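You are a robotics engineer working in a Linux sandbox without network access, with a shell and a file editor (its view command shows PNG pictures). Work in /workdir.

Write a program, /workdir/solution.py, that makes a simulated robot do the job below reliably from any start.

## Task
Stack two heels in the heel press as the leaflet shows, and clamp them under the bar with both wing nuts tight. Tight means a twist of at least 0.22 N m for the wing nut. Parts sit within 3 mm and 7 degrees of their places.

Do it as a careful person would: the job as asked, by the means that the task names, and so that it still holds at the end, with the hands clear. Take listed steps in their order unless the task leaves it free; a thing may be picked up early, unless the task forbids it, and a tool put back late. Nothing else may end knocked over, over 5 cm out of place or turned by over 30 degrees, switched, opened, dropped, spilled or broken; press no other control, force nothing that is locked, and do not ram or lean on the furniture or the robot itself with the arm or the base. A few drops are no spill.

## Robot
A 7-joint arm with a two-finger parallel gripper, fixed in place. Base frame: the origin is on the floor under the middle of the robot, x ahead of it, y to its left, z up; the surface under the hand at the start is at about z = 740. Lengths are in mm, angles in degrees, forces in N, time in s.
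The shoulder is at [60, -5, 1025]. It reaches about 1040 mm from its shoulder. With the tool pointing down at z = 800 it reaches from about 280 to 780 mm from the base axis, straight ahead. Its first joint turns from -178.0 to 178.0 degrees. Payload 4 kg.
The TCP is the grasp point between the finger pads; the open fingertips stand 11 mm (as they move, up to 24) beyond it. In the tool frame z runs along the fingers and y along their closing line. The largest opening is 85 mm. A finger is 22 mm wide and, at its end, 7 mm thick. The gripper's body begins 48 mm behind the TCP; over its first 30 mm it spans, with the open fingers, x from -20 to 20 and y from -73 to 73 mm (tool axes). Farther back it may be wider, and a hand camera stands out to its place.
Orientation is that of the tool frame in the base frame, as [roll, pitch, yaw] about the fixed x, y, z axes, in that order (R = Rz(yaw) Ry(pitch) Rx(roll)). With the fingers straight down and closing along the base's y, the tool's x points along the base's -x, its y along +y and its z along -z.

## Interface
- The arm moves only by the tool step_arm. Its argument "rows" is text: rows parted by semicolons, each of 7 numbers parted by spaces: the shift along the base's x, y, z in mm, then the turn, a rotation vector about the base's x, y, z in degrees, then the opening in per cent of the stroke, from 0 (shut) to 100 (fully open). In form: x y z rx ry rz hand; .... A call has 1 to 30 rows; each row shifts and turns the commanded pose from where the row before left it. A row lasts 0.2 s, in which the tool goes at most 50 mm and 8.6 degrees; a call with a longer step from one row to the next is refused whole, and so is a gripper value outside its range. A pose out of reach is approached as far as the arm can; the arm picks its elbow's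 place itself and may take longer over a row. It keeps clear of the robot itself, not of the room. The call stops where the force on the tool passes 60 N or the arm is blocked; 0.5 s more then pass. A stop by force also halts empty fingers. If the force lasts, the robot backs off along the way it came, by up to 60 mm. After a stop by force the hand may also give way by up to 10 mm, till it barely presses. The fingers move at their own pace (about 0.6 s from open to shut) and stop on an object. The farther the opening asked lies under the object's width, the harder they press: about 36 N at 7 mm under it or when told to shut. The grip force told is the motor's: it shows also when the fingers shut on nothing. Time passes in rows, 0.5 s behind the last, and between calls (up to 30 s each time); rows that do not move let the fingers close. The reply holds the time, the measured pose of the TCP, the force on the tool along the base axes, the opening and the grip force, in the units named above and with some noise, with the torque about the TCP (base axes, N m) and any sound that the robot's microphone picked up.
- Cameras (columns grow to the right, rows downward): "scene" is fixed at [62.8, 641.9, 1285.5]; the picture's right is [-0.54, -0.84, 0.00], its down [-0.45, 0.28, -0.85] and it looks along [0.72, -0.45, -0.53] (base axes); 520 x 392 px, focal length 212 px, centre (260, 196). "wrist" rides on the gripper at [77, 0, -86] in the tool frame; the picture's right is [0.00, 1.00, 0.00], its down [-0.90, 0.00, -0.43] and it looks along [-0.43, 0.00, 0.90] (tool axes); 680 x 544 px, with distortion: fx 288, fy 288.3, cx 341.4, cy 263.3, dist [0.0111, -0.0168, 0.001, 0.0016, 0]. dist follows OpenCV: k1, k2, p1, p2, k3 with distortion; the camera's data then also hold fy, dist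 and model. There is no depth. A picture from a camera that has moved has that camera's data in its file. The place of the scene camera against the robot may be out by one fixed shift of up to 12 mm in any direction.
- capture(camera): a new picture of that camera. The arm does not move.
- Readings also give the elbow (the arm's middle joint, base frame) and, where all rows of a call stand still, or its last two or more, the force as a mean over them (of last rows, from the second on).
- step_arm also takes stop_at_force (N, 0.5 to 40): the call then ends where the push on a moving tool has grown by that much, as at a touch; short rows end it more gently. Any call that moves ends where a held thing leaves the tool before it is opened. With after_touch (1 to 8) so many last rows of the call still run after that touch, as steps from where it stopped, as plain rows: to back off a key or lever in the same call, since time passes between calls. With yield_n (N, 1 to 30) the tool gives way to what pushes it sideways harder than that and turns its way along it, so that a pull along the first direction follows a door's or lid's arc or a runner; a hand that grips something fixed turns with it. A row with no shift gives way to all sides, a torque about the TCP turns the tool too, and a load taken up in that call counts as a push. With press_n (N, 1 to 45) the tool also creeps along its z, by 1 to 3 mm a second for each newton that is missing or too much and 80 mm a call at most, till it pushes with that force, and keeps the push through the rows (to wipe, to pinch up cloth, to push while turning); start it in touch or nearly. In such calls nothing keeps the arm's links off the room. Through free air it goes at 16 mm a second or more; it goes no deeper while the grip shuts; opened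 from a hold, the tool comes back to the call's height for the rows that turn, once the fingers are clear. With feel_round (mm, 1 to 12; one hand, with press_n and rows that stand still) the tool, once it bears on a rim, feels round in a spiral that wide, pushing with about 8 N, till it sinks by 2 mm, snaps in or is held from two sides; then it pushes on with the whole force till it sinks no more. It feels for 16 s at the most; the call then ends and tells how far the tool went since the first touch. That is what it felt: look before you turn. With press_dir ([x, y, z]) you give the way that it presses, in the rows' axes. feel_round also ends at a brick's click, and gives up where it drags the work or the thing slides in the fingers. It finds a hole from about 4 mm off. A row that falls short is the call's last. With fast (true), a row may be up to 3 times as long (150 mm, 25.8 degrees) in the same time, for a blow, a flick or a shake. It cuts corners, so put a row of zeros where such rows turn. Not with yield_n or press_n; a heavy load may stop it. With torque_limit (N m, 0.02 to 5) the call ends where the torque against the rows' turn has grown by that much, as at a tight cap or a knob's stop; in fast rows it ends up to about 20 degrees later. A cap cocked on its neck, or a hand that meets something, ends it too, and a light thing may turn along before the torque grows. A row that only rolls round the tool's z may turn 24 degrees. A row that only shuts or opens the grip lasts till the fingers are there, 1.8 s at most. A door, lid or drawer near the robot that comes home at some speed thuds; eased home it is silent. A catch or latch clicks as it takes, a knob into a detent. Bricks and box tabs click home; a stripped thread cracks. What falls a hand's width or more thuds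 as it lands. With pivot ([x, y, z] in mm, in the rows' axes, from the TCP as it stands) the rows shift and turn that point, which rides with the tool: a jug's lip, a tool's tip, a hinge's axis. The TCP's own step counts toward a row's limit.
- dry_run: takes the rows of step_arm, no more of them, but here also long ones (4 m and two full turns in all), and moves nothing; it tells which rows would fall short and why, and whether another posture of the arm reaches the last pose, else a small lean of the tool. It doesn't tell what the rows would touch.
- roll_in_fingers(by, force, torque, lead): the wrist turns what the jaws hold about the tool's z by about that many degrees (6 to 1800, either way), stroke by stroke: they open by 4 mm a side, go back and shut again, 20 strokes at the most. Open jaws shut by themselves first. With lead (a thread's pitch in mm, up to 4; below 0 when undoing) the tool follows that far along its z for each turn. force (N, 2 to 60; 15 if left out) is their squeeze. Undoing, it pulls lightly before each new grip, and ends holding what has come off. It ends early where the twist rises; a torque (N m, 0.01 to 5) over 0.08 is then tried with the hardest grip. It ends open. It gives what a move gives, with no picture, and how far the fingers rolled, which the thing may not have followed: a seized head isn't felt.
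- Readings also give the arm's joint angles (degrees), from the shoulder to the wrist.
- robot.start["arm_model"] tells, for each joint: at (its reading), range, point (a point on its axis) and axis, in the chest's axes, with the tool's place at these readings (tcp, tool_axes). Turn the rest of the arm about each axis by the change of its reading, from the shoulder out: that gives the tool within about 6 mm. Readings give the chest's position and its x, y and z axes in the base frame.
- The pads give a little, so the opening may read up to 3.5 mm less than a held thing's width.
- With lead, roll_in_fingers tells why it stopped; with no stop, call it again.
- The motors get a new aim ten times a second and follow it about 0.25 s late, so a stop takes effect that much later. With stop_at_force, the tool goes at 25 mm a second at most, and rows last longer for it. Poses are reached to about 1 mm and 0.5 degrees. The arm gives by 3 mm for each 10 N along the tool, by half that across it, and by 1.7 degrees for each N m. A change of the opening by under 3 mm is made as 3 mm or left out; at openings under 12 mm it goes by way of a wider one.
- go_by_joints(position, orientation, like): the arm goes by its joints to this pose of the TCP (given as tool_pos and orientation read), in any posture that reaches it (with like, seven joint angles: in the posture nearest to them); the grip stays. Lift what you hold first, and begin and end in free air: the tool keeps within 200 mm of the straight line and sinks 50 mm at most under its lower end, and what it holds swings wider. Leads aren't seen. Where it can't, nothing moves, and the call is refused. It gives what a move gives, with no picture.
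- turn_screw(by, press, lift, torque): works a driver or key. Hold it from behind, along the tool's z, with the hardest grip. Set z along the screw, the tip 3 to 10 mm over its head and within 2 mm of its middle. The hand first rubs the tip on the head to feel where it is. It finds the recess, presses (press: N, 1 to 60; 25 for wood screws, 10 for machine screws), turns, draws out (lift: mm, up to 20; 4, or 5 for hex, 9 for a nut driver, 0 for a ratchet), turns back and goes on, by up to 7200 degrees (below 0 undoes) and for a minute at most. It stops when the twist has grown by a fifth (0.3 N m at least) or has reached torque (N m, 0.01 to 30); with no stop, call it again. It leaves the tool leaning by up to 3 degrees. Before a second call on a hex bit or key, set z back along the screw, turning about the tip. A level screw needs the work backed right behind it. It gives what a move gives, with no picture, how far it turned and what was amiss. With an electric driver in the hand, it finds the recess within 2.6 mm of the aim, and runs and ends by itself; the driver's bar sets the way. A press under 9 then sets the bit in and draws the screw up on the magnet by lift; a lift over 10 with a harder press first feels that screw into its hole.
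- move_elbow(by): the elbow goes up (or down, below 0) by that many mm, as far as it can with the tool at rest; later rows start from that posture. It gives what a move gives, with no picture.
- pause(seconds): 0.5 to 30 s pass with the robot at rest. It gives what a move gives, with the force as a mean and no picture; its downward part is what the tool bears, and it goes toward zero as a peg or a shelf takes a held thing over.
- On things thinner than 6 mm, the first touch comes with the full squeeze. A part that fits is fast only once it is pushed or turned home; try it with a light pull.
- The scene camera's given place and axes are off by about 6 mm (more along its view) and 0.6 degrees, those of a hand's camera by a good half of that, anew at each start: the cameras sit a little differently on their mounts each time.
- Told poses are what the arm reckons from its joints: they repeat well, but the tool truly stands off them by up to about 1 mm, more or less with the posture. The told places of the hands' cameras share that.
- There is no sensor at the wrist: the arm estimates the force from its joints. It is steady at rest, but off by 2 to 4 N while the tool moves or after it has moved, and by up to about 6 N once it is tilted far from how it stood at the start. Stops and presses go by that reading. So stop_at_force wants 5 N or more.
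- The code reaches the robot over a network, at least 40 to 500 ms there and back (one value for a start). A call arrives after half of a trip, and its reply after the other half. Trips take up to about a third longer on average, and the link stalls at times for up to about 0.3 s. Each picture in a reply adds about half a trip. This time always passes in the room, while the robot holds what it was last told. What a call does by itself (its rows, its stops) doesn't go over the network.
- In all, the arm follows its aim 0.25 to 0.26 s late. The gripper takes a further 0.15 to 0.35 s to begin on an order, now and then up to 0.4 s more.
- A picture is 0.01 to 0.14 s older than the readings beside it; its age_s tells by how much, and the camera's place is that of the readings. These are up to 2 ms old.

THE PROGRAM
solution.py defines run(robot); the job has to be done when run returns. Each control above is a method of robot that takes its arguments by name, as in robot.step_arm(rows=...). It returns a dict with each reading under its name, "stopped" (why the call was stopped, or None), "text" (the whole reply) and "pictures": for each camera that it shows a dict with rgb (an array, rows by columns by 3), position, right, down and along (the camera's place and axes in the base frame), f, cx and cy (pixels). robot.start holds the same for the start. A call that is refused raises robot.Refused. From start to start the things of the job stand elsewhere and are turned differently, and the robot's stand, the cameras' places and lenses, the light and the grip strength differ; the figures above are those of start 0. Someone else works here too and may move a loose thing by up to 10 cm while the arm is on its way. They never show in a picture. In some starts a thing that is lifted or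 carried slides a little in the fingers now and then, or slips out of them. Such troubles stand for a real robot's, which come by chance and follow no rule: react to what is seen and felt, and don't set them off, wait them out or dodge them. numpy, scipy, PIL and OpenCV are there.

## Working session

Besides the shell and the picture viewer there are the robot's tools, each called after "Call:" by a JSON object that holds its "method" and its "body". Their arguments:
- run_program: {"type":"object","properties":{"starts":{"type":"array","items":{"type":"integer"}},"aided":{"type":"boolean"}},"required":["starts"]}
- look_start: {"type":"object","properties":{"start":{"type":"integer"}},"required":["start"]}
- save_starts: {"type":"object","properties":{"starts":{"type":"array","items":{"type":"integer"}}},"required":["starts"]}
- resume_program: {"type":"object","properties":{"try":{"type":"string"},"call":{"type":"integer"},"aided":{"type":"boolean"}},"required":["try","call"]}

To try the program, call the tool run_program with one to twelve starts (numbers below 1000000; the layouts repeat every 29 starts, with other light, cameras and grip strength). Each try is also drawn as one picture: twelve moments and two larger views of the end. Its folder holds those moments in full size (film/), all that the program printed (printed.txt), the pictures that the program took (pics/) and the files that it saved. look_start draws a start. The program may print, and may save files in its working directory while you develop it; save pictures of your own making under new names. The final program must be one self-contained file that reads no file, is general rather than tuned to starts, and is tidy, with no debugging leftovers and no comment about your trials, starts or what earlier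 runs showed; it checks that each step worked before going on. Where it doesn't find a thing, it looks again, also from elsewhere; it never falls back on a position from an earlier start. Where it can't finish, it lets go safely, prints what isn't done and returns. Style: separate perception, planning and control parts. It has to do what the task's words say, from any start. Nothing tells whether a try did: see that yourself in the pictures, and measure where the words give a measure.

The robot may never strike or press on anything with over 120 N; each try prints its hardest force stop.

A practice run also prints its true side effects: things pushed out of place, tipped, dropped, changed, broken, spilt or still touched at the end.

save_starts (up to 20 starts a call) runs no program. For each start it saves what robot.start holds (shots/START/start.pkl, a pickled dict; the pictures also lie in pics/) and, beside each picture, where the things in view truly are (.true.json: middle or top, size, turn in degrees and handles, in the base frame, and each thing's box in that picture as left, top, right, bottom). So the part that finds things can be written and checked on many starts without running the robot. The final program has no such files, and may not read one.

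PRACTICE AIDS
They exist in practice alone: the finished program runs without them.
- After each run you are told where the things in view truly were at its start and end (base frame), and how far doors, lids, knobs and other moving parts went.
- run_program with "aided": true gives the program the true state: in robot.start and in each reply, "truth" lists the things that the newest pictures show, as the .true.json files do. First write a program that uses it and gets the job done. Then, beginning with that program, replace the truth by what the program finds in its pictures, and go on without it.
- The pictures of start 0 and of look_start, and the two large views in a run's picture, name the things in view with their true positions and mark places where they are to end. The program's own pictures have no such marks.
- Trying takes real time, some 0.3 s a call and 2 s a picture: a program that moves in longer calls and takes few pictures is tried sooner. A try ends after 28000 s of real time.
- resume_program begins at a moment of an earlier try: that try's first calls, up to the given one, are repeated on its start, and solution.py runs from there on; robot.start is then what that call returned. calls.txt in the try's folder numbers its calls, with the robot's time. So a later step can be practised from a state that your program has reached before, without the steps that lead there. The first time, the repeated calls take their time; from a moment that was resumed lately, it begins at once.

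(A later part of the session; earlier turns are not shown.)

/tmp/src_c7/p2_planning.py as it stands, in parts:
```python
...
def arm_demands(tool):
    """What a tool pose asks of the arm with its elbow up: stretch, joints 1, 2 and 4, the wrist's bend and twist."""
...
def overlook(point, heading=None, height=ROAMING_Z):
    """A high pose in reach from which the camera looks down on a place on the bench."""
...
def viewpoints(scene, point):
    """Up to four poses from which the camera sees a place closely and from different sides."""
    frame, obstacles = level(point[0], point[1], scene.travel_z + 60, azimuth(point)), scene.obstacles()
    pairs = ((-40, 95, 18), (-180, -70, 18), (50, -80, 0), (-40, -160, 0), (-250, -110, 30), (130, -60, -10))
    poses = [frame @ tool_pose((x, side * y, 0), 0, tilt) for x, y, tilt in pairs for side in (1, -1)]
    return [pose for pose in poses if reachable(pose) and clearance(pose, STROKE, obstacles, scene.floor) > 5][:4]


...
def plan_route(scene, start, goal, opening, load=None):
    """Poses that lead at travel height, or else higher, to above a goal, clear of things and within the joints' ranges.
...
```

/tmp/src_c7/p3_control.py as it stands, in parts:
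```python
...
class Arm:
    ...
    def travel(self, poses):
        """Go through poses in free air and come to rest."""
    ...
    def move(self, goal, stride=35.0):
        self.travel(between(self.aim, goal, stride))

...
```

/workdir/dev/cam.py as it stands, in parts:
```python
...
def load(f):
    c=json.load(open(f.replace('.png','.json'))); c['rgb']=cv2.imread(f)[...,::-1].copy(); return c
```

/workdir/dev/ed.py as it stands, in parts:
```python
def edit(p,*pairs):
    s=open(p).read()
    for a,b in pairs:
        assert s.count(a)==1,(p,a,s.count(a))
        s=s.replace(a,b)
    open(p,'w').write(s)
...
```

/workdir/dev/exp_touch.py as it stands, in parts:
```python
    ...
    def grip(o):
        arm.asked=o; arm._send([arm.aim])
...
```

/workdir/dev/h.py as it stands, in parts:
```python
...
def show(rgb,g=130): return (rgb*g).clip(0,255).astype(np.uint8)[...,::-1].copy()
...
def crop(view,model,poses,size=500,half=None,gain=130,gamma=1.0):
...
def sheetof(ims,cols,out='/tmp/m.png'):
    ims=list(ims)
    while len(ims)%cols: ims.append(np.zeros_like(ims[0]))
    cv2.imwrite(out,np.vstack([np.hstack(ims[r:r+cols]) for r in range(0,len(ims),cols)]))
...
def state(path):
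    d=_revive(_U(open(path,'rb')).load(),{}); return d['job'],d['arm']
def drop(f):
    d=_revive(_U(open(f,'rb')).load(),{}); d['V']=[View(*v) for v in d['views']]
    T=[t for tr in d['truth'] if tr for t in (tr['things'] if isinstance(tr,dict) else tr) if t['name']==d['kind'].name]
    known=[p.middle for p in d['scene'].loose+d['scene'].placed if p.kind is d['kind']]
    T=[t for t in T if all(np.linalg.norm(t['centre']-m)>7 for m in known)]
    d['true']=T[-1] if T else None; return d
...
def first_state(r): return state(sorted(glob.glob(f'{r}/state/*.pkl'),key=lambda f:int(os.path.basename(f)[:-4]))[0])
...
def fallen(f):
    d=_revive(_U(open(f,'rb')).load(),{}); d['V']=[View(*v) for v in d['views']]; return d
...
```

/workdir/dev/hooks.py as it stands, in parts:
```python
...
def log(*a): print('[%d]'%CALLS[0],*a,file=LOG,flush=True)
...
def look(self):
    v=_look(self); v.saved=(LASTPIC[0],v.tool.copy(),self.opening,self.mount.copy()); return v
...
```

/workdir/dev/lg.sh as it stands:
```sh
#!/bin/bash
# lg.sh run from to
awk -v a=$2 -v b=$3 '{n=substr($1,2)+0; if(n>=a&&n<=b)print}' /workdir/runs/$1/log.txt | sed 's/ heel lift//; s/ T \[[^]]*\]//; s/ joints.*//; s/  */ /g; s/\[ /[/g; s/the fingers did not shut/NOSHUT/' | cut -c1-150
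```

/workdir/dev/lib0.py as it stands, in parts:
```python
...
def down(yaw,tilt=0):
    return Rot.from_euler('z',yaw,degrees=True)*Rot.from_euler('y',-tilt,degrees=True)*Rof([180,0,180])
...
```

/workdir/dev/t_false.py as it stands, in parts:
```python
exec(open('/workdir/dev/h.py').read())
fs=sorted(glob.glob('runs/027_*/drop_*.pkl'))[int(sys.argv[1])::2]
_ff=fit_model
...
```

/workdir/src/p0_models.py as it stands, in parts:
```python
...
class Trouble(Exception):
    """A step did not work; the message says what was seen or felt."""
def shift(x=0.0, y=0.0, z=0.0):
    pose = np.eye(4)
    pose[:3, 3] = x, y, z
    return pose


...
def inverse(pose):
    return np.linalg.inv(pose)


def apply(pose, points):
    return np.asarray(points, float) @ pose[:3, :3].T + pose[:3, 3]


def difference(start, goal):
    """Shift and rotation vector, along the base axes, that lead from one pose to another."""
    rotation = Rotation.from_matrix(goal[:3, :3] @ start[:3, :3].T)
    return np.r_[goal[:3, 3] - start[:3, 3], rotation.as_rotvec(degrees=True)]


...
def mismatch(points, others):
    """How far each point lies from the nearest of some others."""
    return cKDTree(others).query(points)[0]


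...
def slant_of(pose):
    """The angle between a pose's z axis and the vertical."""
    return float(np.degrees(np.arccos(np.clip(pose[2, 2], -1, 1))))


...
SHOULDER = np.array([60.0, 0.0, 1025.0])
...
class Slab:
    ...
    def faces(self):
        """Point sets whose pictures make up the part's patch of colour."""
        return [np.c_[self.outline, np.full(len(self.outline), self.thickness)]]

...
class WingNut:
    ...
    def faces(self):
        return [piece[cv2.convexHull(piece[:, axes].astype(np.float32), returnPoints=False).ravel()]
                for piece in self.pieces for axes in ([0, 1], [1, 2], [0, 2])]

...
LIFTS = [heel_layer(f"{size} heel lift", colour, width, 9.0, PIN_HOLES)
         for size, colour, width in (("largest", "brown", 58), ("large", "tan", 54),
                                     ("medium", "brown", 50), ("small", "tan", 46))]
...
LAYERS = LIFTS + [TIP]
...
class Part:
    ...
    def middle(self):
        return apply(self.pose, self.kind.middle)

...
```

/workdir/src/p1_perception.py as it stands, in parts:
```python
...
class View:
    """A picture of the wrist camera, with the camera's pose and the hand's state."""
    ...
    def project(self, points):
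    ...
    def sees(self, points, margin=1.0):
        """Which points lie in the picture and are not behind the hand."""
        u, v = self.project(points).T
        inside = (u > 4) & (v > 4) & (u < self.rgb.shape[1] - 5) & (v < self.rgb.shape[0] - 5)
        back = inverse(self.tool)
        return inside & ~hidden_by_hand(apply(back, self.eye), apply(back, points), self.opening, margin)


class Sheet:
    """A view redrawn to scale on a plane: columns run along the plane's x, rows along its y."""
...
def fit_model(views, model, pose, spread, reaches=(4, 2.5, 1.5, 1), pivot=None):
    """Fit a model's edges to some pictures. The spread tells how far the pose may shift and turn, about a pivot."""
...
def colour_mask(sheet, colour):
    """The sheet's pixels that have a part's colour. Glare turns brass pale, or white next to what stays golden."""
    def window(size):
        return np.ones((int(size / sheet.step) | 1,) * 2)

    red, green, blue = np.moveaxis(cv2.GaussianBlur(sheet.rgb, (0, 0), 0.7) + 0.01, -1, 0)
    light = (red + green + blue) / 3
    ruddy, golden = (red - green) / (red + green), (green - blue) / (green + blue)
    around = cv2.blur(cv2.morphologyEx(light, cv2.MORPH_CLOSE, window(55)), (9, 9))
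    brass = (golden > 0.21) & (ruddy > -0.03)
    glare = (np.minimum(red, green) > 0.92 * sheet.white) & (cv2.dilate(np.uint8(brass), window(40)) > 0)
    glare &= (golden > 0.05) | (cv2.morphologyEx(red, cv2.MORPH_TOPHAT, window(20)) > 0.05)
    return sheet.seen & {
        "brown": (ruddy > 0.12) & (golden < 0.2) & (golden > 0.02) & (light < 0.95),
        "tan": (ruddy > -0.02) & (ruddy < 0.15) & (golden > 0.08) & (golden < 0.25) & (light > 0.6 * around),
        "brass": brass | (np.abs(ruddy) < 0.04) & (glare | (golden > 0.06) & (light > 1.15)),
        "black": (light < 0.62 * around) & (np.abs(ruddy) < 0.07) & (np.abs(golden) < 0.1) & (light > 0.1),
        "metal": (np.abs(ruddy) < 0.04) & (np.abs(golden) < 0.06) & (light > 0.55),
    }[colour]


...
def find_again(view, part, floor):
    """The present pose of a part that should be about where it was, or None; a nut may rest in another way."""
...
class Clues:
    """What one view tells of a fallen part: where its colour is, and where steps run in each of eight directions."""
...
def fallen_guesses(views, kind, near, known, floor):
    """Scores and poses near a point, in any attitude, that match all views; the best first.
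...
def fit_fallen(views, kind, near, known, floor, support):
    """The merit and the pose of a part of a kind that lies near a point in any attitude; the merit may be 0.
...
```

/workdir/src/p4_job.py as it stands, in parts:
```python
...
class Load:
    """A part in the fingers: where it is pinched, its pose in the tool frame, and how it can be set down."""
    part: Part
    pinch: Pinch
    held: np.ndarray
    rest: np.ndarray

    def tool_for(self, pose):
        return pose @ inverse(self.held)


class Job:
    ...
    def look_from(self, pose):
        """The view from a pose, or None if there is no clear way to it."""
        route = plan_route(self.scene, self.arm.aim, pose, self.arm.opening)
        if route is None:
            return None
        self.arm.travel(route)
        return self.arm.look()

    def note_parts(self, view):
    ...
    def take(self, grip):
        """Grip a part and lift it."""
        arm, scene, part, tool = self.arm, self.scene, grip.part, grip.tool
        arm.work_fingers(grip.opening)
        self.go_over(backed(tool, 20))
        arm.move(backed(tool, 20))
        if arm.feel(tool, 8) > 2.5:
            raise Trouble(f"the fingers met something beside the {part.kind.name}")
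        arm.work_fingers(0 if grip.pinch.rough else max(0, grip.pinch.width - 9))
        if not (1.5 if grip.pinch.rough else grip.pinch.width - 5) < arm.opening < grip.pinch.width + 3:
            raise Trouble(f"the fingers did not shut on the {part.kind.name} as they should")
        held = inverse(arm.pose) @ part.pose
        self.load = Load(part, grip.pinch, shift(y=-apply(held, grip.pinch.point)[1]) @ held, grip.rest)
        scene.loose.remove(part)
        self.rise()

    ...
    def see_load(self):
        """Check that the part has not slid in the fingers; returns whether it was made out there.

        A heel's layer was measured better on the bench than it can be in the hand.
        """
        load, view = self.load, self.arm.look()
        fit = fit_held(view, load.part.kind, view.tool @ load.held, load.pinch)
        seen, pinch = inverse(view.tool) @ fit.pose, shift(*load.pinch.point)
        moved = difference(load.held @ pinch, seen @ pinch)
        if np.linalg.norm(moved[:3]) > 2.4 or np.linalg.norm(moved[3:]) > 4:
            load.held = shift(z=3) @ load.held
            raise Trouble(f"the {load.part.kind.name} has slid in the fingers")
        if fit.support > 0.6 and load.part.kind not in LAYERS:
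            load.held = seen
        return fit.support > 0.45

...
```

View /workdir/runs/044_start159/film.png

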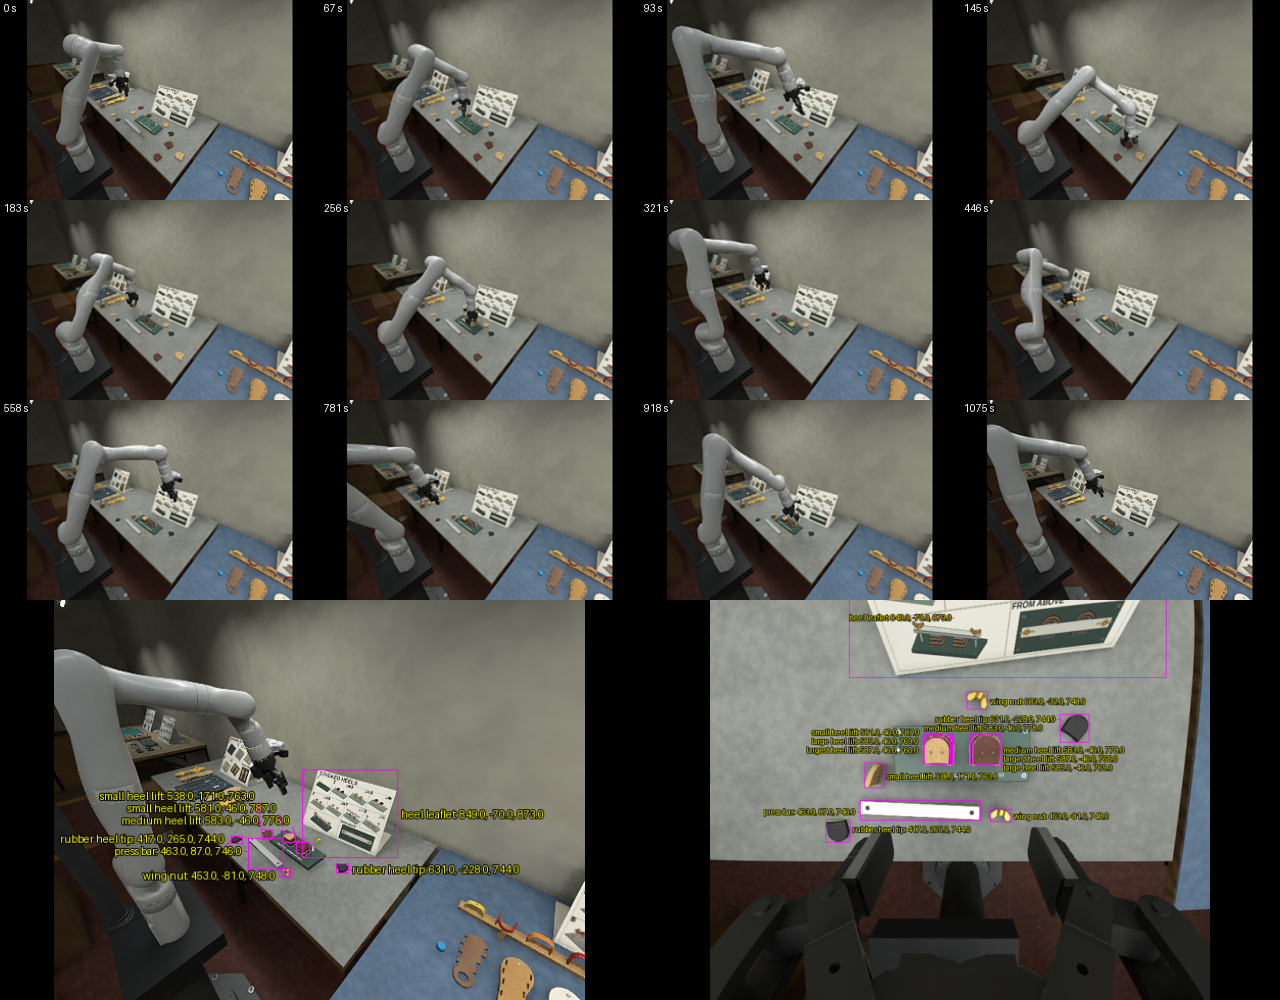

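```bash
cd /workdir; cat > /tmp/c.py <<'E'
exec(open('dev/h.py').read())
d=fallen('runs/044_start159/fits/246_fallen.pk'); k=d['kinds'][0]; V=d['V']
G=fallen_guesses(V,k,d['near'],d['known'],d['floor'])
tried=[];best=None
for score,guess in G[:30]:
    pts=apply(guess,k.hull)
    if all(mismatch(pts,o).mean()>1.5 for o in tried) and len(tried)<6:
        tried.append(pts); f=fit_model(V,k.edges_askew,guess,(4,4,4,10,10,10),(3,2,1.5,1),guess@shift(*k.middle))
        print('%.2f sup %.2f seen %.2f'%(score,f.support,f.seen),Part(k,f.pose).middle,slant_of(f.pose))
        if best is None or f.support>best.support: best=f
ims=[crop(v,k.edges_askew,[best.pose],350,half=45,gain=130) for v in V]
for v in V:
    c=Clues(v,k,shift(*d['near'][:2],d['floor']+20),60,d['known'])
    im=show(c.sheet.rgb); im[...,2]=np.maximum(im[...,2],(255*c.colour).astype(np.uint8)); ims.append(cv2.resize(im,(350,350)))
sheetof(ims,4)
E
python /tmp/c.py; grep -h "held" runs/04[234]_*/log.txt | grep " sup " | sed 's/\[ */[/g' | python3 -c "
import sys,re,numpy as np
prev=None;D=[]
for l in sys.stdin:
    m=re.match(r'\[(\d+)\] held (.*) sup (\S+) seen (\S+) moved \[(.*)\] w (\S+)',l)
    n,k,s,mv,w=int(m[1]),m[2],float(m[3]),np.array(m[5].split(),float),float(m[6])
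    if prev and prev[1]==k and 0<n-prev[0]<=3 and 'heel' in k: D.append((round(np.linalg.norm((mv-prev[3])[:3]),2),round(np.linalg.norm((mv-prev[3])[3:]),2),prev[2],s,round(w-prev[4],1),k[:6],round(np.linalg.norm(mv[:3]),1)))
    prev=(n,k,s,mv,w)
D.sort(); print(len(D)); print(np.percentile([d[0] for d in D],[50,90,95]),np.percentile([d[1] for d in D],[50,90,95]))
for d in D[-18:]: print(*d)
"
```

```text
0.47 sup 0.50 seen 1.00 [539.17 174.69 763.04] 78.32753417307265
0.47 sup 0.50 seen 1.00 [539.11 174.73 763.06] 78.25755765014245
0.47 sup 0.44 seen 1.00 [540.55 173.84 764.69] 102.4667098791303
0.46 sup 0.51 seen 1.00 [539.07 174.8  763.08] 78.12477684733364
0.46 sup 0.43 seen 1.00 [539.52 175.55 763.57] 104.28862112212073
0.46 sup 0.46 seen 1.00 [539.16 175.19 763.35] 77.08337807647989
205
[0.07  0.334 0.746] [0.29  0.712 0.914]
0.47 0.66 0.77 0.91 0.0 rubber 1.2
0.52 0.62 0.8 0.75 0.0 rubber 0.5
0.55 1.8 0.59 0.74 0.0 medium 1.3
0.59 0.63 0.55 0.77 0.0 rubber 0.9
0.69 1.33 1.0 0.6 0.0 rubber 0.6
0.7 2.27 0.75 0.89 0.0 larges 0.4
0.73 0.97 0.75 0.65 0.0 rubber 0.4
0.75 0.65 0.74 0.77 0.0 rubber 0.8
0.78 0.37 0.56 0.7 0.0 rubber 0.5
0.82 0.6 0.57 0.7 0.0 rubber 1.3
0.83 2.11 0.96 0.89 0.0 larges 1.1
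0.85 1.03 0.92 0.7 0.0 rubber 0.8
0.99 1.45 0.96 0.64 0.0 rubber 1.6
1.06 0.88 0.46 0.72 0.0 rubber 0.3
1.1 2.14 0.98 0.86 0.0 large  2.0
2.64 0.58 0.97 0.64 -0.7 small  1.5
4.07 1.92 1.0 0.54 0.0 small  2.7
4.54 0.46 0.87 0.62 0.0 medium 3.7
```

View /tmp/m.png

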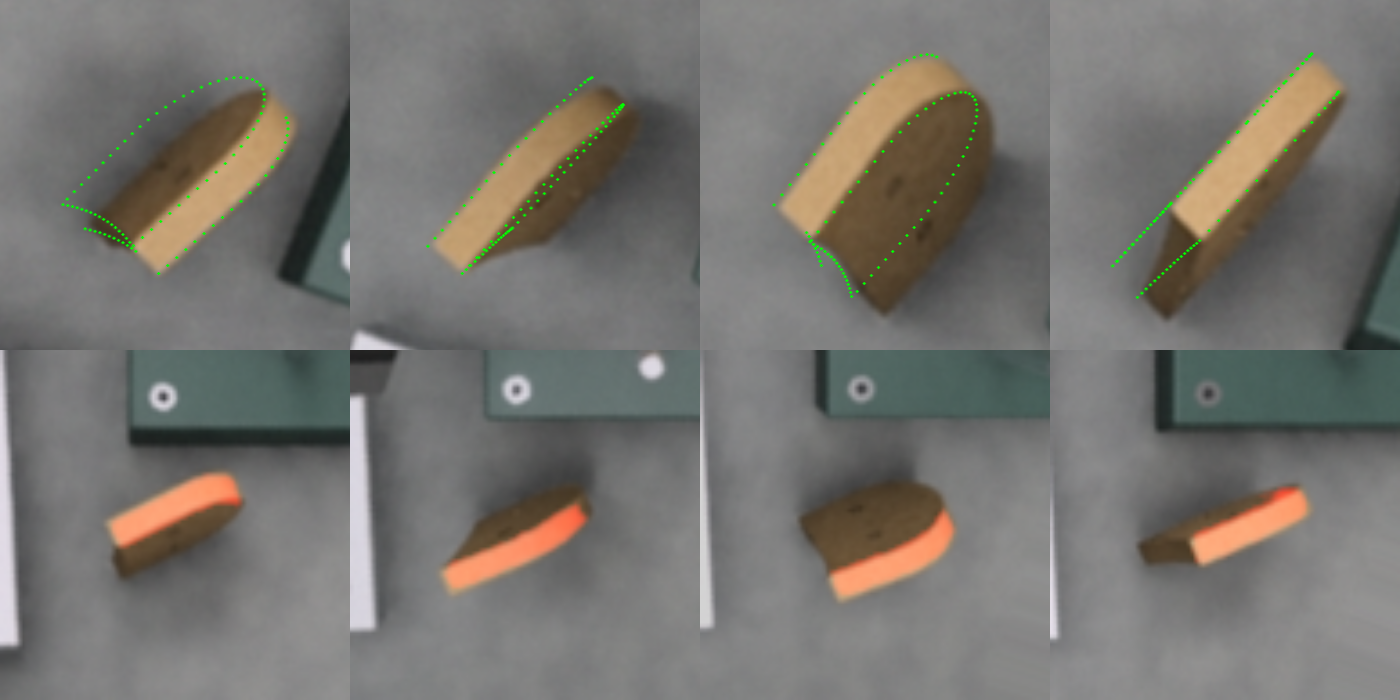

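```bash
cd /workdir; cat > /tmp/c.py <<'E'
exec(open('dev/h.py').read())
def stats(v,pts):
    px=v.project(pts).round().astype(int); c=cv2.GaussianBlur(v.rgb,(0,0),.7)[px[:,1],px[:,0]]+.01; r,g,b=c.T
    q=lambda x:np.percentile(x,[5,50,95])
    return 'light %s ruddy %s golden %s'%(q(c.mean(1)),q((r-g)/(r+g)),q((g-b)/(g+b)))
d=fallen('runs/044_start159/fits/246_fallen.pk'); k=d['kinds'][0]; V=d['V']
for v in V:
    s=Sheet(v,shift(538,171,763),30,30,1.); r,g,b=np.moveaxis(s.rgb+.01,-1,0); m=((r-b)/(r+b)>.2)&(s.rgb.mean(2)<.55)
    m=cv2.erode(np.uint8(m),np.ones((3,3)))>0
    print(stats(v,s.points[m]))
# walls of flat lifts in other cameras
for r in ('043_start128','043_start35','043_start42','043_start62','044_start148','044_start163','036_start63','030_start32'):
    j,a=first_state('runs/'+r); sc=j['scene']; W={'tan':[],'brown':[]}
    for s in pickle.load(open(f'runs/{r}/views.pkl','rb'))[4:10]:
        v=View(s[0],s[1],s[2],a['mount'])
        for p in sc.loose:
            if p.kind in LIFTS and v.sees(apply(p.pose,p.kind.hull)).all():
                pose=find_again(v,p,sc.floor)
                if pose is None: continue
                e=apply(inverse(pose),v.eye); wall=((e-p.kind.rim)*p.kind.normals).sum(1)>.7*e[2]
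                P=apply(pose,p.kind.rim[wall]+(0,0,4.5)); px=v.project(P).round().astype(int)
                W[p.kind.colour]+=list(cv2.GaussianBlur(v.rgb,(0,0),.7)[px[:,1],px[:,0]]+.01)
    for c,w in W.items():
        if len(w)>5:
            w=np.array(w); r_,g,b=w.T; q=lambda x:np.percentile(x,[10,50,90])
            print(r,c,len(w),'light',q(w.mean(1)),'ruddy',q((r_-g)/(r_+g)),'golden',q((g-b)/(g+b)))
E
python /tmp/c.py; grep -n "colour_mask" src/*.py; cat dev/t_fall.py; ls runs/*/drop_*.pkl | wc -l; ls runs/*/fits/*_fallen.pk | wc -l
```

```text
light [0.45 0.5  0.54] ruddy [0.11 0.11 0.12] golden [0.16 0.18 0.19]
light [0.45 0.51 0.54] ruddy [0.1  0.11 0.12] golden [0.17 0.18 0.2 ]
light [0.45 0.51 0.54] ruddy [0.1  0.11 0.12] golden [0.17 0.19 0.2 ]
light [0.45 0.49 0.5 ] ruddy [0.11 0.11 0.12] golden [0.17 0.18 0.2 ]
043_start128 tan 53 light [0.32 0.36 0.44] ruddy [0.11 0.13 0.14] golden [0.18 0.21 0.24]
043_start35 tan 76 light [0.3  0.42 0.51] ruddy [0.11 0.12 0.12] golden [0.17 0.19 0.21]
043_start35 brown 47 light [0.15 0.17 0.23] ruddy [0.12 0.18 0.22] golden [0.08 0.14 0.18]
043_start42 tan 123 light [0.36 0.4  0.47] ruddy [0.11 0.12 0.14] golden [0.18 0.21 0.25]
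043_start42 brown 35 light [0.14 0.16 0.25] ruddy [0.12 0.22 0.27] golden [0.09 0.19 0.23]
043_start62 tan 58 light [0.25 0.37 0.41] ruddy [0.11 0.12 0.14] golden [0.19 0.21 0.27]
043_start62 brown 43 light [0.13 0.17 0.19] ruddy [0.21 0.24 0.28] golden [0.13 0.18 0.23]
044_start148 tan 60 light [0.37 0.42 0.48] ruddy [0.11 0.12 0.13] golden [0.19 0.2  0.22]
044_start148 brown 16 light [0.15 0.16 0.17] ruddy [0.2  0.23 0.26] golden [0.18 0.21 0.24]
044_start163 tan 25 light [0.29 0.3  0.32] ruddy [0.12 0.12 0.14] golden [0.22 0.23 0.28]
044_start163 brown 115 light [0.14 0.18 0.2 ] ruddy [0.22 0.23 0.26] golden [0.17 0.19 0.22]
036_start63 tan 33 light [0.39 0.47 0.5 ] ruddy [0.11 0.12 0.12] golden [0.18 0.19 0.2 ]
030_start32 tan 80 light [0.36 0.42 0.48] ruddy [0.12 0.13 0.14] golden [0.19 0.21 0.23]
030_start32 brown 78 light [0.13 0.17 0.2 ] ruddy [0.21 0.24 0.26] golden [0.16 0.19 0.22]
src/p1_perception.py:253:def colour_mask(sheet, colour):
src/p1_perception.py:301:    mask = colour_mask(sheet, kind.colour).astype(np.float32)
src/p1_perception.py:388:        for area, near in blobs(sheet, colour_mask(sheet, colour)):
src/p1_perception.py:423:    return np.float32(colour_mask(sheet, colour) * (1 - 0.6 * cv2.dilate(covered, np.ones((5, 5)))))
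exec(open('/workdir/dev/h.py').read())
ims=[]; fs=sorted(glob.glob(sys.argv[1]+'_*/drop_*.pkl'))
for f in fs:
    d=drop(f); t=d['true']; sc=d['scene']; k=d['kind']
    if not t: continue
    near=np.array(t['centre'])+np.r_[np.random.default_rng(1).uniform(-1,1,2)*(60 if k is BAR else 15),0]
    if k is BAR: near=d['pt']
    t0=time.time(); m,pose=fit_fallen(d['V'][1:],k,near,sc.loose+sc.placed,sc.floor,.54)
    if pose is None: print(f[14:],'NONE'); continue
    fit=fit_model(d['V'][1:],k.edges_askew,pose,(1,1,1,1,1,1),(1,))
    print(f[14:-4],'err',(apply(pose,k.middle)-t['centre']).round(1),'tilt %d/%d'%(slant_of(pose),t['tilt']),'merit %.2f sup %.2f seen %.2f'%(m,fit.support,fit.seen),'%.0fs'%(time.time()-t0))
22
368
```

```bash
cd /workdir; dev/lg.sh 044_start146 262 312; n=$(grep "fell short" runs/044_start146/log.txt | head -1 | sed 's/^\[\([0-9]*\)\].*/\1/'); dev/lg.sh 044_start146 $((n-6)) 700 | head -30; awk -v n=$n '$1>=n-8' runs/044_start146/joints.txt | cut -c1-170 | head -20; dev/lg.sh 044_start33 374 400
```

```text
 [276. 477. 744.]] missing ['rubber heel tip']
[263] search [[288. 486. 762.]] missing ['rubber heel tip']
[265] parts press[459, 269] wing[475, 554] wing[364, 410] rubber[271, 475]
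[265] === advance rubber heel tip 1 clock 578.2 real 815
[267] rest measure rubber heel tip moved [0.46 -0.16 -0.54 0.02 -0.01 0.24]
[267] take rubber heel tip [271.54 475.14 743.63] slant 0 tilt 0 roll 0 pinch 90 45 open 59.0
[270] stop_a=8 pos [272.0, 475.0, 763.0] F [-0.4, 0.3, 1.7] w 59.2 
[273] held rubber heel tip sup 0.75 seen 0.92 moved [0.71 0.11 0.04 0.15 0.55 -0.17] w 42.8
[274] DEV DROP rubber heel tip [-41. 78. 108.]
[277] TROUBLE in advance dev drop
[277] RECOVER 36.0 36 True
[279] search [[489. 371. 864.]
 [272. 475. 744.]] missing ['rubber heel tip']
[289] inspect rubber heel tip [388. 382. 744.] 4 (array([389.7 , 381.13, 751.5 ]), 'slant 23', 'askew', 'flipped')
[289] parts press[459, 269] wing[475, 554] wing[364, 410] rubber[390, 381]
[289] === advance rubber heel tip 1 clock 618.8 real 866
[289] take rubber heel tip [389.7 381.13 751.5 ] slant 23 tilt 0 roll 0 askew flipped pinch -152 51.5 open 60.5
[293] stop_a=8 pos [389.5, 372.8, 763.1] F [0.2, 0.2, 2.5] w 61.2 
[295] set down slant 23 tool slant 0
[296] DEV DROP rubber heel tip [-88. 88. 109.]
[297] SOUND heard: thud
[298] SOUND heard: thud, thud
[299] TROUBLE in set_down dev drop
[299] TROUBLE in advance dev drop
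[299] RECOVER 0.0 0 True
[301] search [[347. 415. 864.]
[311] inspect rubber heel tip [217. 228. 760.] 4 None
 [668. 152. 744.]] missing ['rubber heel tip']
[649] inspect rubber heel tip [93. 403. 760.] 4 None
[650] TROUBLE in search the arm did not get through (it fell short)
[650] TROUBLE in recover the arm did not get through (it fell short)
[650] RECOVER 24.0 24.0 False
[652] search [[-18. 336. 925.]] missing ['rubber heel tip']
[653] TROUBLE in search the arm did not get through (it fell short)
[653] TROUBLE in recover the arm did not get through (it fell short)
[653] RECOVER 32.0 32.0 False
[655] search [[-13. 317. 967.]] missing ['rubber heel tip']
[656] TROUBLE in search the arm did not get through (it fell short)
[656] TROUBLE in recover the arm did not get through (it fell short)
[656] RECOVER 40.0 40.0 False
[658] search [[-13. 317. 967.]] missing ['rubber heel tip']
[659] TROUBLE in search the arm did not get through (it fell short)
[659] TROUBLE in recover the arm did not get through (it fell short)
642 step_arm [-4.3, 370.9, 924.8] [180.0, -18.0, 85.2] [56.2, 16.5, -57.9, 125.0, 39.4, 35.6, -56.2] [131.1, 90.9, 1430.0] 24.0 1286.4
644 step_arm [185.2, 354.9, 924.3] [180.0, -18.0, 85.2] [10.5, 22.0, -69.5, 124.9, 33.5, 32.8, -16.2] [211.0, 18.0, 1416.7] 24.0 1289.5
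646 step_arm [177.0, 445.8, 924.6] [179.9, -0.1, 85.2] [41.4, 39.4, -56.5, 93.0, 35.2, 67.0, -20.9] [263.0, 167.9, 1352.9] 24.0 1292.0
648 step_arm [18.0, 459.5, 924.0] [179.9, 0.0, 85.2] [62.2, 38.7, -54.6, 92.9, 33.9, 66.4, -39.7] [187.9, 224.9, 1356.0] 24.0 1294.9
650 step_arm [-18.0, 335.6, 924.6] [179.7, -16.6, 87.6] [53.9, 13.2, -62.6, 128.3, 34.9, 35.3, -53.8] [119.9, 67.9, 1436.0] 24.0 1298.4
651 step_arm [-18.0, 336.0, 924.4] [179.8, -16.4, 87.6] [53.8, 13.4, -62.6, 128.1, 34.8, 35.5, -53.6] [121.0, 69.1, 1435.0] 24.0 1299.8
652 step_arm [-18.0, 336.1, 924.4] [-179.9, -16.5, 87.4] [53.3, 13.3, -62.8, 128.3, 34.5, 35.1, -53.3] [122.2, 67.9, 1436.0] 32.0 1301.0
653 step_arm [-13.4, 317.3, 966.6] [-179.7, -17.1, 91.7] [64.2, 74.5, -133.7, 127.1, 66.3, 117.5, -106.7] [250.0, 357.1, 1142.1] 32.0 1306.4
654 step_arm [-13.5, 317.3, 966.5] [-179.7, -17.1, 91.7] [64.2, 74.5, -133.7, 127.0, 66.3, 117.4, -106.7] [250.0, 357.1, 1142.1] 32.0 1307.8
655 step_arm [-13.3, 317.2, 967.4] [-179.7, -17.1, 91.7] [64.2, 74.3, -133.7, 126.9, 66.2, 117.4, -106.6] [250.0, 356.9, 1143.1] 40.0 1309.1
656 step_arm [-13.3, 317.2, 967.4] [-179.7, -17.1, 91.7] [64.2, 74.3, -133.7, 126.9, 66.2, 117.4, -106.6] [250.0, 356.9, 1143.1] 40.0 1310.3
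657 step_arm [-13.3, 317.2, 967.4] [-179.7, -17.1, 91.7] [64.2, 74.3, -133.7, 126.9, 66.2, 117.4, -106.6] [250.0, 356.9, 1143.1] 40.0 1311.7
658 step_arm [-13.3, 317.2, 967.4] [-179.7, -17.1, 91.7] [64.2, 74.3, -133.7, 126.9, 66.2, 117.4, -106.6] [250.0, 356.9, 1143.1] 47.9 1312.8
659 step_arm [-13.3, 317.2, 967.4] [-179.7, -17.1, 91.7] [64.2, 74.3, -133.7, 126.9, 66.2, 117.4, -106.6] [250.0, 356.9, 1143.1] 47.9 1314.0
660 step_arm [-13.3, 317.2, 967.4] [-179.7, -17.1, 91.7] [64.2, 74.3, -133.7, 126.9, 66.2, 117.4, -106.6] [250.0, 356.9, 1143.1] 47.9 1315.4
661 step_arm [-13.3, 317.2, 967.4] [-179.7, -17.1, 91.7] [64.2, 74.3, -133.7, 126.9, 66.2, 117.4, -106.6] [250.0, 356.9, 1143.1] 55.9 1316.6
662 step_arm [459.3, 328.6, 1079.5] [179.9, -17.7, 39.2] [-5.5, 43.8, -92.5, 82.9, 56.1, 83.7, -42.2] [344.0, -38.9, 1333.0] 55.9 1321.9
[375] stop_a=8 pos [446.4, 327.0, 762.6] F [2.3, 3.0, 0.8] w 59.2 
[378] held rubber heel tip sup 0.96 seen 0.90 moved [0.63 -0.18 0.04 -0.11 0.83 -0.31] w 43.2
[380] held rubber heel tip sup 0.64 seen 0.89 moved [1.49 -0.66 -0.01 0.04 -0.31 -1.2 ] w 43.2
[382] stop_a=10 pos [529.2, 53.5, 818.2] F [-0.8, 1.6, 0.2] w 43.2 stopped in row 8: touch
[385] held rubber heel tip sup 0.64 seen 0.89 moved [1.44 -0.63 -0. -0.01 -0.37 -1.25] w 43.2
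[387] stop_a=10 pos [528.7, 53.1, 817.8] F [-1.5, 1.6, 1.5] w 43.2 stopped in row 8: touch
[390] held rubber heel tip sup 0.56 seen 0.89 moved [1.49 -0.67 -0.01 0.04 -0.29 -1.1 ] w 43.2
[392] stop_a=10 pos [528.9, 54.2, 818.1] F [-0.4, 0.2, -0.1] w 43.2 stopped in row 7: touch
[393] TROUBLE in advance the rubber heel tip did not go down into its place
[393] RECOVER 43.2 36 True
[394] set down slant 0 tool slant 0
[397] stop_a=6 pos [466.9, 319.5, 766.0] F [-1.2, 1.5, -0.8] w 43.2 stopped in row 17: touch
[399] search [[529. 55. 864.]
```

```bash
cd /workdir; grep -n "^ *65[03]" runs/044_start146/calls.txt | cut -c1-600; cat > /tmp/c.py <<'E'
exec(open('dev/h.py').read())
j,a=state(sorted(glob.glob('runs/044_start146/state/*.pkl'),key=lambda f:int(os.path.basename(f)[:-4]))[-1]); sc=j['scene']
for p in viewpoints(sc,np.array([93,403,760.])): print(p[:3,3],np.round(arm_demands(p)))
print(overlook(np.array([-18,336,925.]))[:3,3],np.round(arm_demands(overlook(np.array([-18,336,925.])))))
# closest successful poses in all runs
R=[]
import re
for f in glob.glob('runs/0[34]*/joints.txt'):
    for l in open(f):
        m=re.findall(r'\[([^\]]*)\]',l)
        if len(m)<3: continue
        p,o,q=(np.array(x.split(','),float) for x in m[:3]); T=shift(*p); T[:3,:3]=Rotation.from_euler('xyz',o,degrees=True).as_matrix()
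        R.append((np.hypot(*(p[:2]-SHOULDER[:2])),arm_demands(T)[0],p[2],q[3],q[2],f[5:-11],l.split()[0]))
R.sort(); print(len(R))
for r in R[:400:16]: print(np.round(r[:5]),r[5:])
E
python /tmp/c.py; grep -l "fell short" runs/*/log.txt
```

```text
650:650 1298.4 s step_arm
653:653 1306.4 s step_arm
[ -4.95 370.89 924.48] [345. 105.   9. 126.  29. -19.]
[184.42 355.38 924.48] [345.  66.   9. 126.  29.  19.]
[176.81 446.3  924.48] [506.  75.  27.  94.  58.  10.]
[ 17.35 459.36 924.48] [506.  95.  27.  94.  58. -10.]
[  -2.17  267.81 1080.  ] [393. 103. -18. 117.  63.   0.]
16637
[ 234.  315.  925.  130. -105.] ('044_start146', '430')
[ 276.  394. 1080.  117.   -1.] ('043_start33', '168')
[ 301.  405. 1080.  114.  -27.] ('030_start33', '303')
[313. 297. 925. 134. -51.] ('044_start146', '604')
[317. 351. 864. 125. -16.] ('030_start33', '312')
[320. 298. 924. 134. -29.] ('030_start33', '228')
[324. 386. 925. 117. -77.] ('044_start146', '480')
[327. 304. 925. 134.  -4.] ('044_start156', '176')
[331. 308. 925. 132. -90.] ('044_start146', '286')
[336. 311. 925. 131. -85.] ('042_start128', '446')
[337. 313. 924. 131. -79.] ('044_start146', '354')
[343. 323. 937. 130.  -8.] ('044_start145', '487')
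[344. 318. 924. 131. -32.] ('044_start33', '463')
[345. 326. 863. 130.  -2.] ('043_start33', '154')
[346. 350. 766. 126.  -1.] ('043_start33', '164')
[347. 319. 924. 131.   5.] ('044_start159', '518')
[348. 320. 924. 131.  -6.] ('041_start99', '136')
[349. 321. 925. 131.   0.] ('030_start29', '145')
[351. 493. 762.  96. -50.] ('043_start62', '153')
[353. 331. 937. 128. -47.] ('044_start161', '492')
[355. 334. 938. 127. -88.] ('042_start99', '484')
[357. 335. 937. 128.   2.] ('042_start36', '477')
[358. 388. 864. 118.  -2.] ('044_start161', '379')
[ 362.  439. 1080.  107. -111.] ('042_start128', '483')
[365. 371. 784. 121. -29.] ('044_start33', '422')
runs/023_start0/log.txt
runs/034_start33/log.txt
runs/044_start146/log.txt
```

```bash
cd /workdir; cat > dev/t_liftfall.py <<'E'
exec(open('dev/h.py').read())
fs=[]
for f in sorted(glob.glob('runs/*/fits/*_fallen.pk')):
    r=f.split('/')[1]; n=f.split('/')[-1][:3]
    if any(l.startswith('[%d] inspect'%int(n)) and 'lift' in l for l in open(f'runs/{r}/log.txt')): fs.append(f)
fs=[f for f in fs if '044_start159' not in f or int(f.split('/')[-1][:3])<390]
for f in fs[int(sys.argv[1])::2]:
    try: d=fallen(f)
    except Exception as e: print(f,'unreadable'); continue
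    kinds=d.get('kinds') or [d['kind']]
    m,pose,k=max([(*fit_fallen(d['V'],k,d['near'],d['known'],d['floor'],.54),k) for k in kinds],key=lambda x:x[0])
    o=d['part']
    print(f[5:].replace('/fits/',':')[:-10],kinds[0].name[:7],'old',o and (o.middle.round().tolist(),int(slant_of(o.pose))),'new %.2f'%m,pose is not None and (apply(pose,k.middle).round().tolist(),int(slant_of(pose))),flush=True)
for f in sorted(glob.glob('runs/027_*/drop_*.pkl'))[int(sys.argv[1])::2]:
    d=drop(f); t=d['true']; sc=d['scene']; k=d['kind']
    if not t or k not in LIFTS: continue
    m,pose=fit_fallen(d['V'][1:],k,np.array(t['centre'])+(9,-9,0),sc.loose+sc.placed,sc.floor,.54)
    print(f[5:],k.name[:7],'tilt',t.get('tilt'),'%.2f'%m,pose is not None and (apply(pose,k.middle)-t['centre']).round(1),flush=True)
E
(python dev/t_liftfall.py 0 > /tmp/o0 2>&1 &) ; python dev/t_liftfall.py 1 > /tmp/o1 2>&1; sleep 15; sort /tmp/o0 /tmp/o1 > /tmp/old.txt
cat > /tmp/e.py <<'E'
exec(open('dev/ed.py').read())
edit('src/p1_perception.py',
('''def colour_mask(sheet, colour):
    """The sheet's pixels that have a part's colour. Glare turns brass pale, or white next to what stays golden."""
''','''def colour_mask(sheet, colour, shaded=False):
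    """The sheet's pixels that have a part's colour; shaded adds the much darker hue of a lift's upright faces.

    Glare turns brass pale, or white next to what stays golden.
    """
'''),
('''    return sheet.seen & {
        "brown": (ruddy > 0.12) & (golden < 0.2) & (golden > 0.02) & (light < 0.95),
        "tan": (ruddy > -0.02) & (ruddy < 0.15) & (golden > 0.08) & (golden < 0.25) & (light > 0.6 * around),
''','''    brown = (ruddy > 0.12) & (golden < 0.2) & (golden > 0.02) & (light < 0.95)
    tan = (ruddy > -0.02) & (ruddy < 0.15) & (golden > 0.08) & (golden < 0.25) & (light > 0.6 * around)
    upright = shaded & (golden > 0.14) & (golden < 0.28)
    return sheet.seen & {
        "brown": brown | upright & (ruddy > 0.17),
        "tan": tan | upright & (ruddy > 0.08) & (ruddy < 0.16) & (light > 0.2),
'''),
('''    return np.float32(colour_mask(sheet, colour) * (1''','''    return np.float32(colour_mask(sheet, colour, shaded=True) * (1'''))
edit('src/p4_job.py',
('''    """A part in the fingers: where it is pinched, its pose in the tool frame, and how it can be set down."""
    part: Part
    pinch: Pinch
    held: np.ndarray
''','''    """A part in the fingers: its pinch, its reckoned and its last seen pose in the tool frame, and its rest."""
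    part: Part
    pinch: Pinch
    held: np.ndarray
    seen: np.ndarray
'''),
('''        self.load = Load(part, grip.pinch, shift(y=-apply(held, grip.pinch.point)[1]) @ held, grip.rest)
''','''        held = shift(y=-apply(held, grip.pinch.point)[1]) @ held
        self.load = Load(part, grip.pinch, held, held, grip.rest)
'''),
('''        moved = difference(load.held @ pinch, seen @ pinch)
        if np.linalg.norm(moved[:3]) > 2.4 or np.linalg.norm(moved[3:]) > 4:
            load.held = shift(z=3) @ load.held
            raise Trouble(f"the {load.part.kind.name} has slid in the fingers")
        if fit.support > 0.6 and load.part.kind not in LAYERS:
            load.held = seen
''','''        moves = [difference(before @ pinch, seen @ pinch) for before in (load.held, load.seen)]
        if any(np.linalg.norm(move[:3]) > 2.4 or np.linalg.norm(move[3:]) > 4 for move in moves):
            load.held = shift(z=3) @ load.held
            raise Trouble(f"the {load.part.kind.name} has slid in the fingers")
        if fit.support > 0.6:
            load.seen = seen
            load.held = load.held if load.part.kind in LAYERS else seen
'''),
('''        """The view from a pose, or None if there is no clear way to it."""
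        route = plan_route(self.scene, self.arm.aim, pose, self.arm.opening)
        if route is None:
            return None
        self.arm.travel(route)
        return self.arm.look()
''','''        """The view from a pose, or None if the hand cannot get there."""
        route = plan_route(self.scene, self.arm.aim, pose, self.arm.opening)
        if route is None:
            return None
        try:
            self.arm.travel(route)
        except Trouble as trouble:
            print(f"Trouble: {trouble}.")
            return None
        return self.arm.look()
'''))
E
python /tmp/e.py; awk 'length>120{print FILENAME": "FNR}' src/*.py; cat /tmp/old.txt
```

```text
027_start13/drop_brown.pkl medium  tilt 18 1.68 [-0.8  1.   0.4]
027_start13/drop_tan.pkl small h tilt 0 1.77 [-0.8  0.9  0.5]
027_start14/drop_tan.pkl small h tilt 0 1.70 [ 0.2 -0.   0.6]
027_start16/drop_brown.pkl medium  tilt 0 1.65 [0.3 0.8 0.7]
027_start17/drop_tan.pkl small h tilt 90 1.38 [ 0.5 -1.5  1.8]
027_start18/drop_brown.pkl medium  tilt 180 1.77 [-0.2  0.8 -0.3]
027_start18/drop_tan.pkl small h tilt 0 1.79 [-0.4  0.6 -0.1]
029_start15:109 large h old ([642.0, -98.0, 787.0], 44) new 1.70 ([642.0, -98.0, 787.0], 44)
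029_start15:217 medium  old ([632.0, -96.0, 778.0], 1) new 1.53 ([632.0, -96.0, 778.0], 1)
029_start16:077 large h old ([513.0, 71.0, 758.0], 25) new 1.84 ([513.0, 71.0, 758.0], 25)
029_start17:140 medium  old ([616.0, 5.0, 758.0], 25) new 1.41 ([616.0, 5.0, 758.0], 25)
029_start17:192 medium  old ([597.0, -38.0, 745.0], 0) new 1.40 ([597.0, -37.0, 744.0], 2)
029_start17:218 medium  old ([595.0, -6.0, 745.0], 0) new 1.42 ([595.0, -5.0, 745.0], 3)
029_start19:031 medium  old ([658.0, 216.0, 745.0], 0) new 1.66 ([658.0, 215.0, 745.0], 1)
029_start2:193 small h old ([430.0, 190.0, 744.0], 0) new 1.85 ([430.0, 190.0, 744.0], 2)
030_start29:148 large h old ([462.0, -195.0, 745.0], 0) new 1.79 ([462.0, -195.0, 745.0], 2)
030_start29:235 small h old ([623.0, -66.0, 788.0], 0) new 1.64 ([623.0, -66.0, 788.0], 0)
030_start33:140 small h old ([458.0, -29.0, 754.0], 28) new 1.82 ([458.0, -29.0, 754.0], 28)
030_start34:078 large h old ([714.0, -41.0, 766.0], 89) new 1.43 ([714.0, -41.0, 766.0], 89)
030_start34:191 small h old ([649.0, 2.0, 773.0], 36) new 1.75 ([649.0, 2.0, 773.0], 143)
030_start42:203 medium  old ([682.0, -4.0, 778.0], 0) new 1.56 ([682.0, -4.0, 778.0], 0)
036_start35:031 large h old None new 0.00 False
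036_start35:041 large h old None new 0.00 False
036_start35:049 large h old None new 0.00 False
036_start36:165 small h old ([645.0, -62.0, 776.0], 49) new 1.68 ([645.0, -62.0, 776.0], 49)
036_start38:166 small h old ([631.0, 96.0, 787.0], 0) new 1.70 ([631.0, 96.0, 787.0], 0)
036_start63:107 large h old ([757.0, -13.0, 748.0], 8) new 1.81 ([757.0, -13.0, 748.0], 8)
041_start35:031 large h old None new 0.00 False
041_start35:041 large h old None new 0.00 False
042_start128:121 large h old ([501.0, 202.0, 770.0], 21) new 1.74 ([501.0, 202.0, 770.0], 21)
042_start128:232 small h old ([549.0, 202.0, 787.0], 0) new 1.70 ([549.0, 202.0, 787.0], 0)
042_start128:284 small h old ([565.0, 294.0, 745.0], 0) new 1.74 ([565.0, 294.0, 745.0], 1)
042_start35:031 large h old None new 0.00 False
042_start35:041 large h old None new 0.00 False
042_start35:189 small h old ([607.0, 43.0, 754.0], 25) new 1.50 ([607.0, 43.0, 754.0], 25)
042_start35:210 small h old ([575.0, -198.0, 744.0], 0) new 1.56 ([574.0, -199.0, 744.0], 0)
042_start39:183 medium  old ([479.0, 362.0, 744.0], 0) new 1.66 ([478.0, 363.0, 745.0], 1)
042_start92:156 medium  old ([590.0, 183.0, 764.0], 89) new 1.34 ([590.0, 183.0, 764.0], 90)
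042_start92:238 small h old ([559.0, -47.0, 755.0], 27) new 1.67 ([559.0, -47.0, 755.0], 152)
042_start94:238 small h old ([631.0, -95.0, 788.0], 0) new 1.68 ([631.0, -95.0, 788.0], 0)
042_start99:047 largest old ([429.0, 384.0, 750.0], 9) new 1.70 ([429.0, 384.0, 750.0], 9)
042_start99:206 medium  old ([645.0, 119.0, 744.0], 0) new 1.60 ([646.0, 119.0, 744.0], 1)
043_start128:340 small h old ([522.0, 376.0, 763.0], 89) new 1.50 ([522.0, 376.0, 763.0], 89)
043_start35:031 large h old None new 0.00 False
043_start35:041 large h old None new 0.00 False
043_start35:049 large h old None new 0.00 False
043_start35:327 small h old ([569.0, -216.0, 744.0], 0) new 1.39 ([568.0, -216.0, 745.0], 2)
043_start35:363 small h old ([565.0, -208.0, 744.0], 0) new 1.43 ([563.0, -208.0, 745.0], 1)
044_start145:101 largest old ([614.0, -171.0, 756.0], 7) new 1.67 ([614.0, -171.0, 756.0], 7)
044_start145:192 medium  old ([577.0, 29.0, 761.0], 1) new 1.63 ([577.0, 29.0, 761.0], 1)
044_start148:063 largest old ([521.0, 125.0, 752.0], 13) new 1.73 ([521.0, 125.0, 752.0], 13)
044_start156:177 medium  old ([543.0, 118.0, 756.0], 0) new 1.59 ([543.0, 118.0, 756.0], 0)
044_start159:246 small h old None new 0.00 False
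044_start159:260 small h old None new 0.00 False
044_start159:276 small h old None new 0.00 False
044_start159:292 small h old None new 0.00 False
044_start159:300 small h old None new 0.00 False
044_start159:312 small h old None new 0.00 False
044_start159:322 small h old None new 0.00 False
044_start159:332 small h old None new 0.00 False
044_start159:348 small h old None new 0.00 False
044_start159:364 small h old None new 0.00 False
044_start159:372 small h old None new 0.00 False
044_start159:384 small h old None new 0.00 False
044_start163:121 medium  old ([348.0, 288.0, 755.0], 20) new 1.76 ([348.0, 288.0, 755.0], 20)
044_start163:215 small h old ([553.0, 244.0, 775.0], 42) new 1.73 ([553.0, 244.0, 775.0], 137)
```

```bash
cd /workdir; (python dev/t_liftfall.py 0 > /tmp/o0 2>&1 &) ; python dev/t_liftfall.py 1 > /tmp/o1 2>&1; sleep 15; sort /tmp/o0 /tmp/o1 | sed 's/ old .* new/ new/'
```

```text
027_start13/drop_brown.pkl medium  tilt 18 1.69 [-0.8  1.   0.4]
027_start13/drop_tan.pkl small h tilt 0 1.80 [-0.8  0.9  0.5]
027_start14/drop_tan.pkl small h tilt 0 1.74 [ 0.2 -0.   0.6]
027_start16/drop_brown.pkl medium  tilt 0 1.65 [0.3 0.8 0.7]
027_start17/drop_tan.pkl small h tilt 90 1.61 [ 0.5 -1.5  1.8]
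027_start18/drop_brown.pkl medium  tilt 180 1.77 [-0.2  0.8 -0.3]
027_start18/drop_tan.pkl small h tilt 0 1.83 [-0.3  0.6 -0.1]
029_start15:109 large h new 1.72 ([642.0, -98.0, 787.0], 44)
029_start15:217 medium  new 1.53 ([632.0, -96.0, 778.0], 1)
029_start16:077 large h new 1.86 ([513.0, 71.0, 758.0], 25)
029_start17:140 medium  new 1.42 ([616.0, 5.0, 758.0], 25)
029_start17:192 medium  new 1.40 ([597.0, -37.0, 744.0], 2)
029_start17:218 medium  new 1.42 ([595.0, -5.0, 745.0], 3)
029_start19:031 medium  new 1.66 ([658.0, 215.0, 745.0], 1)
029_start2:193 small h new 1.86 ([430.0, 190.0, 744.0], 2)
030_start29:148 large h new 1.77 ([462.0, -195.0, 745.0], 2)
030_start29:235 small h new 1.66 ([623.0, -66.0, 788.0], 179)
030_start33:140 small h new 1.84 ([458.0, -29.0, 754.0], 28)
030_start34:078 large h new 1.68 ([714.0, -41.0, 766.0], 89)
030_start34:191 small h new 1.76 ([649.0, 2.0, 773.0], 143)
030_start42:203 medium  new 1.58 ([682.0, -4.0, 778.0], 0)
036_start35:031 large h new 0.00 False
036_start35:041 large h new 0.00 False
036_start35:049 large h new 0.00 False
036_start36:165 small h new 1.70 ([645.0, -62.0, 776.0], 49)
036_start38:166 small h new 1.74 ([631.0, 96.0, 787.0], 0)
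036_start63:107 large h new 1.81 ([757.0, -13.0, 748.0], 8)
041_start35:031 large h new 0.00 False
041_start35:041 large h new 0.00 False
042_start128:121 large h new 1.78 ([501.0, 202.0, 770.0], 21)
042_start128:232 small h new 1.73 ([549.0, 202.0, 787.0], 0)
042_start128:284 small h new 1.76 ([565.0, 294.0, 745.0], 1)
042_start35:031 large h new 0.00 False
042_start35:041 large h new 0.00 False
042_start35:189 small h new 1.51 ([607.0, 43.0, 754.0], 25)
042_start35:210 small h new 1.57 ([574.0, -199.0, 745.0], 0)
042_start39:183 medium  new 1.66 ([478.0, 363.0, 745.0], 1)
042_start92:156 medium  new 1.34 ([590.0, 183.0, 764.0], 90)
042_start92:238 small h new 1.69 ([559.0, -47.0, 755.0], 152)
042_start94:238 small h new 1.73 ([631.0, -95.0, 788.0], 0)
042_start99:047 largest new 1.70 ([429.0, 384.0, 750.0], 9)
042_start99:206 medium  new 1.60 ([646.0, 119.0, 744.0], 1)
043_start128:340 small h new 1.72 ([522.0, 376.0, 763.0], 89)
043_start35:031 large h new 0.00 False
043_start35:041 large h new 0.00 False
043_start35:049 large h new 0.00 False
043_start35:327 small h new 1.39 ([568.0, -216.0, 745.0], 2)
043_start35:363 small h new 1.44 ([563.0, -208.0, 745.0], 1)
044_start145:101 largest new 1.67 ([614.0, -171.0, 756.0], 7)
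044_start145:192 medium  new 1.64 ([577.0, 29.0, 761.0], 1)
044_start148:063 largest new 1.75 ([521.0, 125.0, 752.0], 13)
044_start156:177 medium  new 1.59 ([543.0, 118.0, 756.0], 0)
044_start159:246 small h new 1.65 ([538.0, 171.0, 763.0], 89)
044_start159:260 small h new 0.00 False
044_start159:276 small h new 0.00 False
044_start159:292 small h new 0.00 False
044_start159:300 small h new 0.00 False
044_start159:312 small h new 0.00 False
044_start159:322 small h new 1.67 ([538.0, 171.0, 762.0], 89)
044_start159:332 small h new 0.00 False
044_start159:348 small h new 0.00 False
044_start159:364 small h new 0.00 False
044_start159:372 small h new 0.00 False
044_start159:384 small h new 0.00 False
044_start163:121 medium  new 1.76 ([348.0, 288.0, 755.0], 20)
044_start163:215 small h new 1.73 ([553.0, 244.0, 775.0], 137)
```

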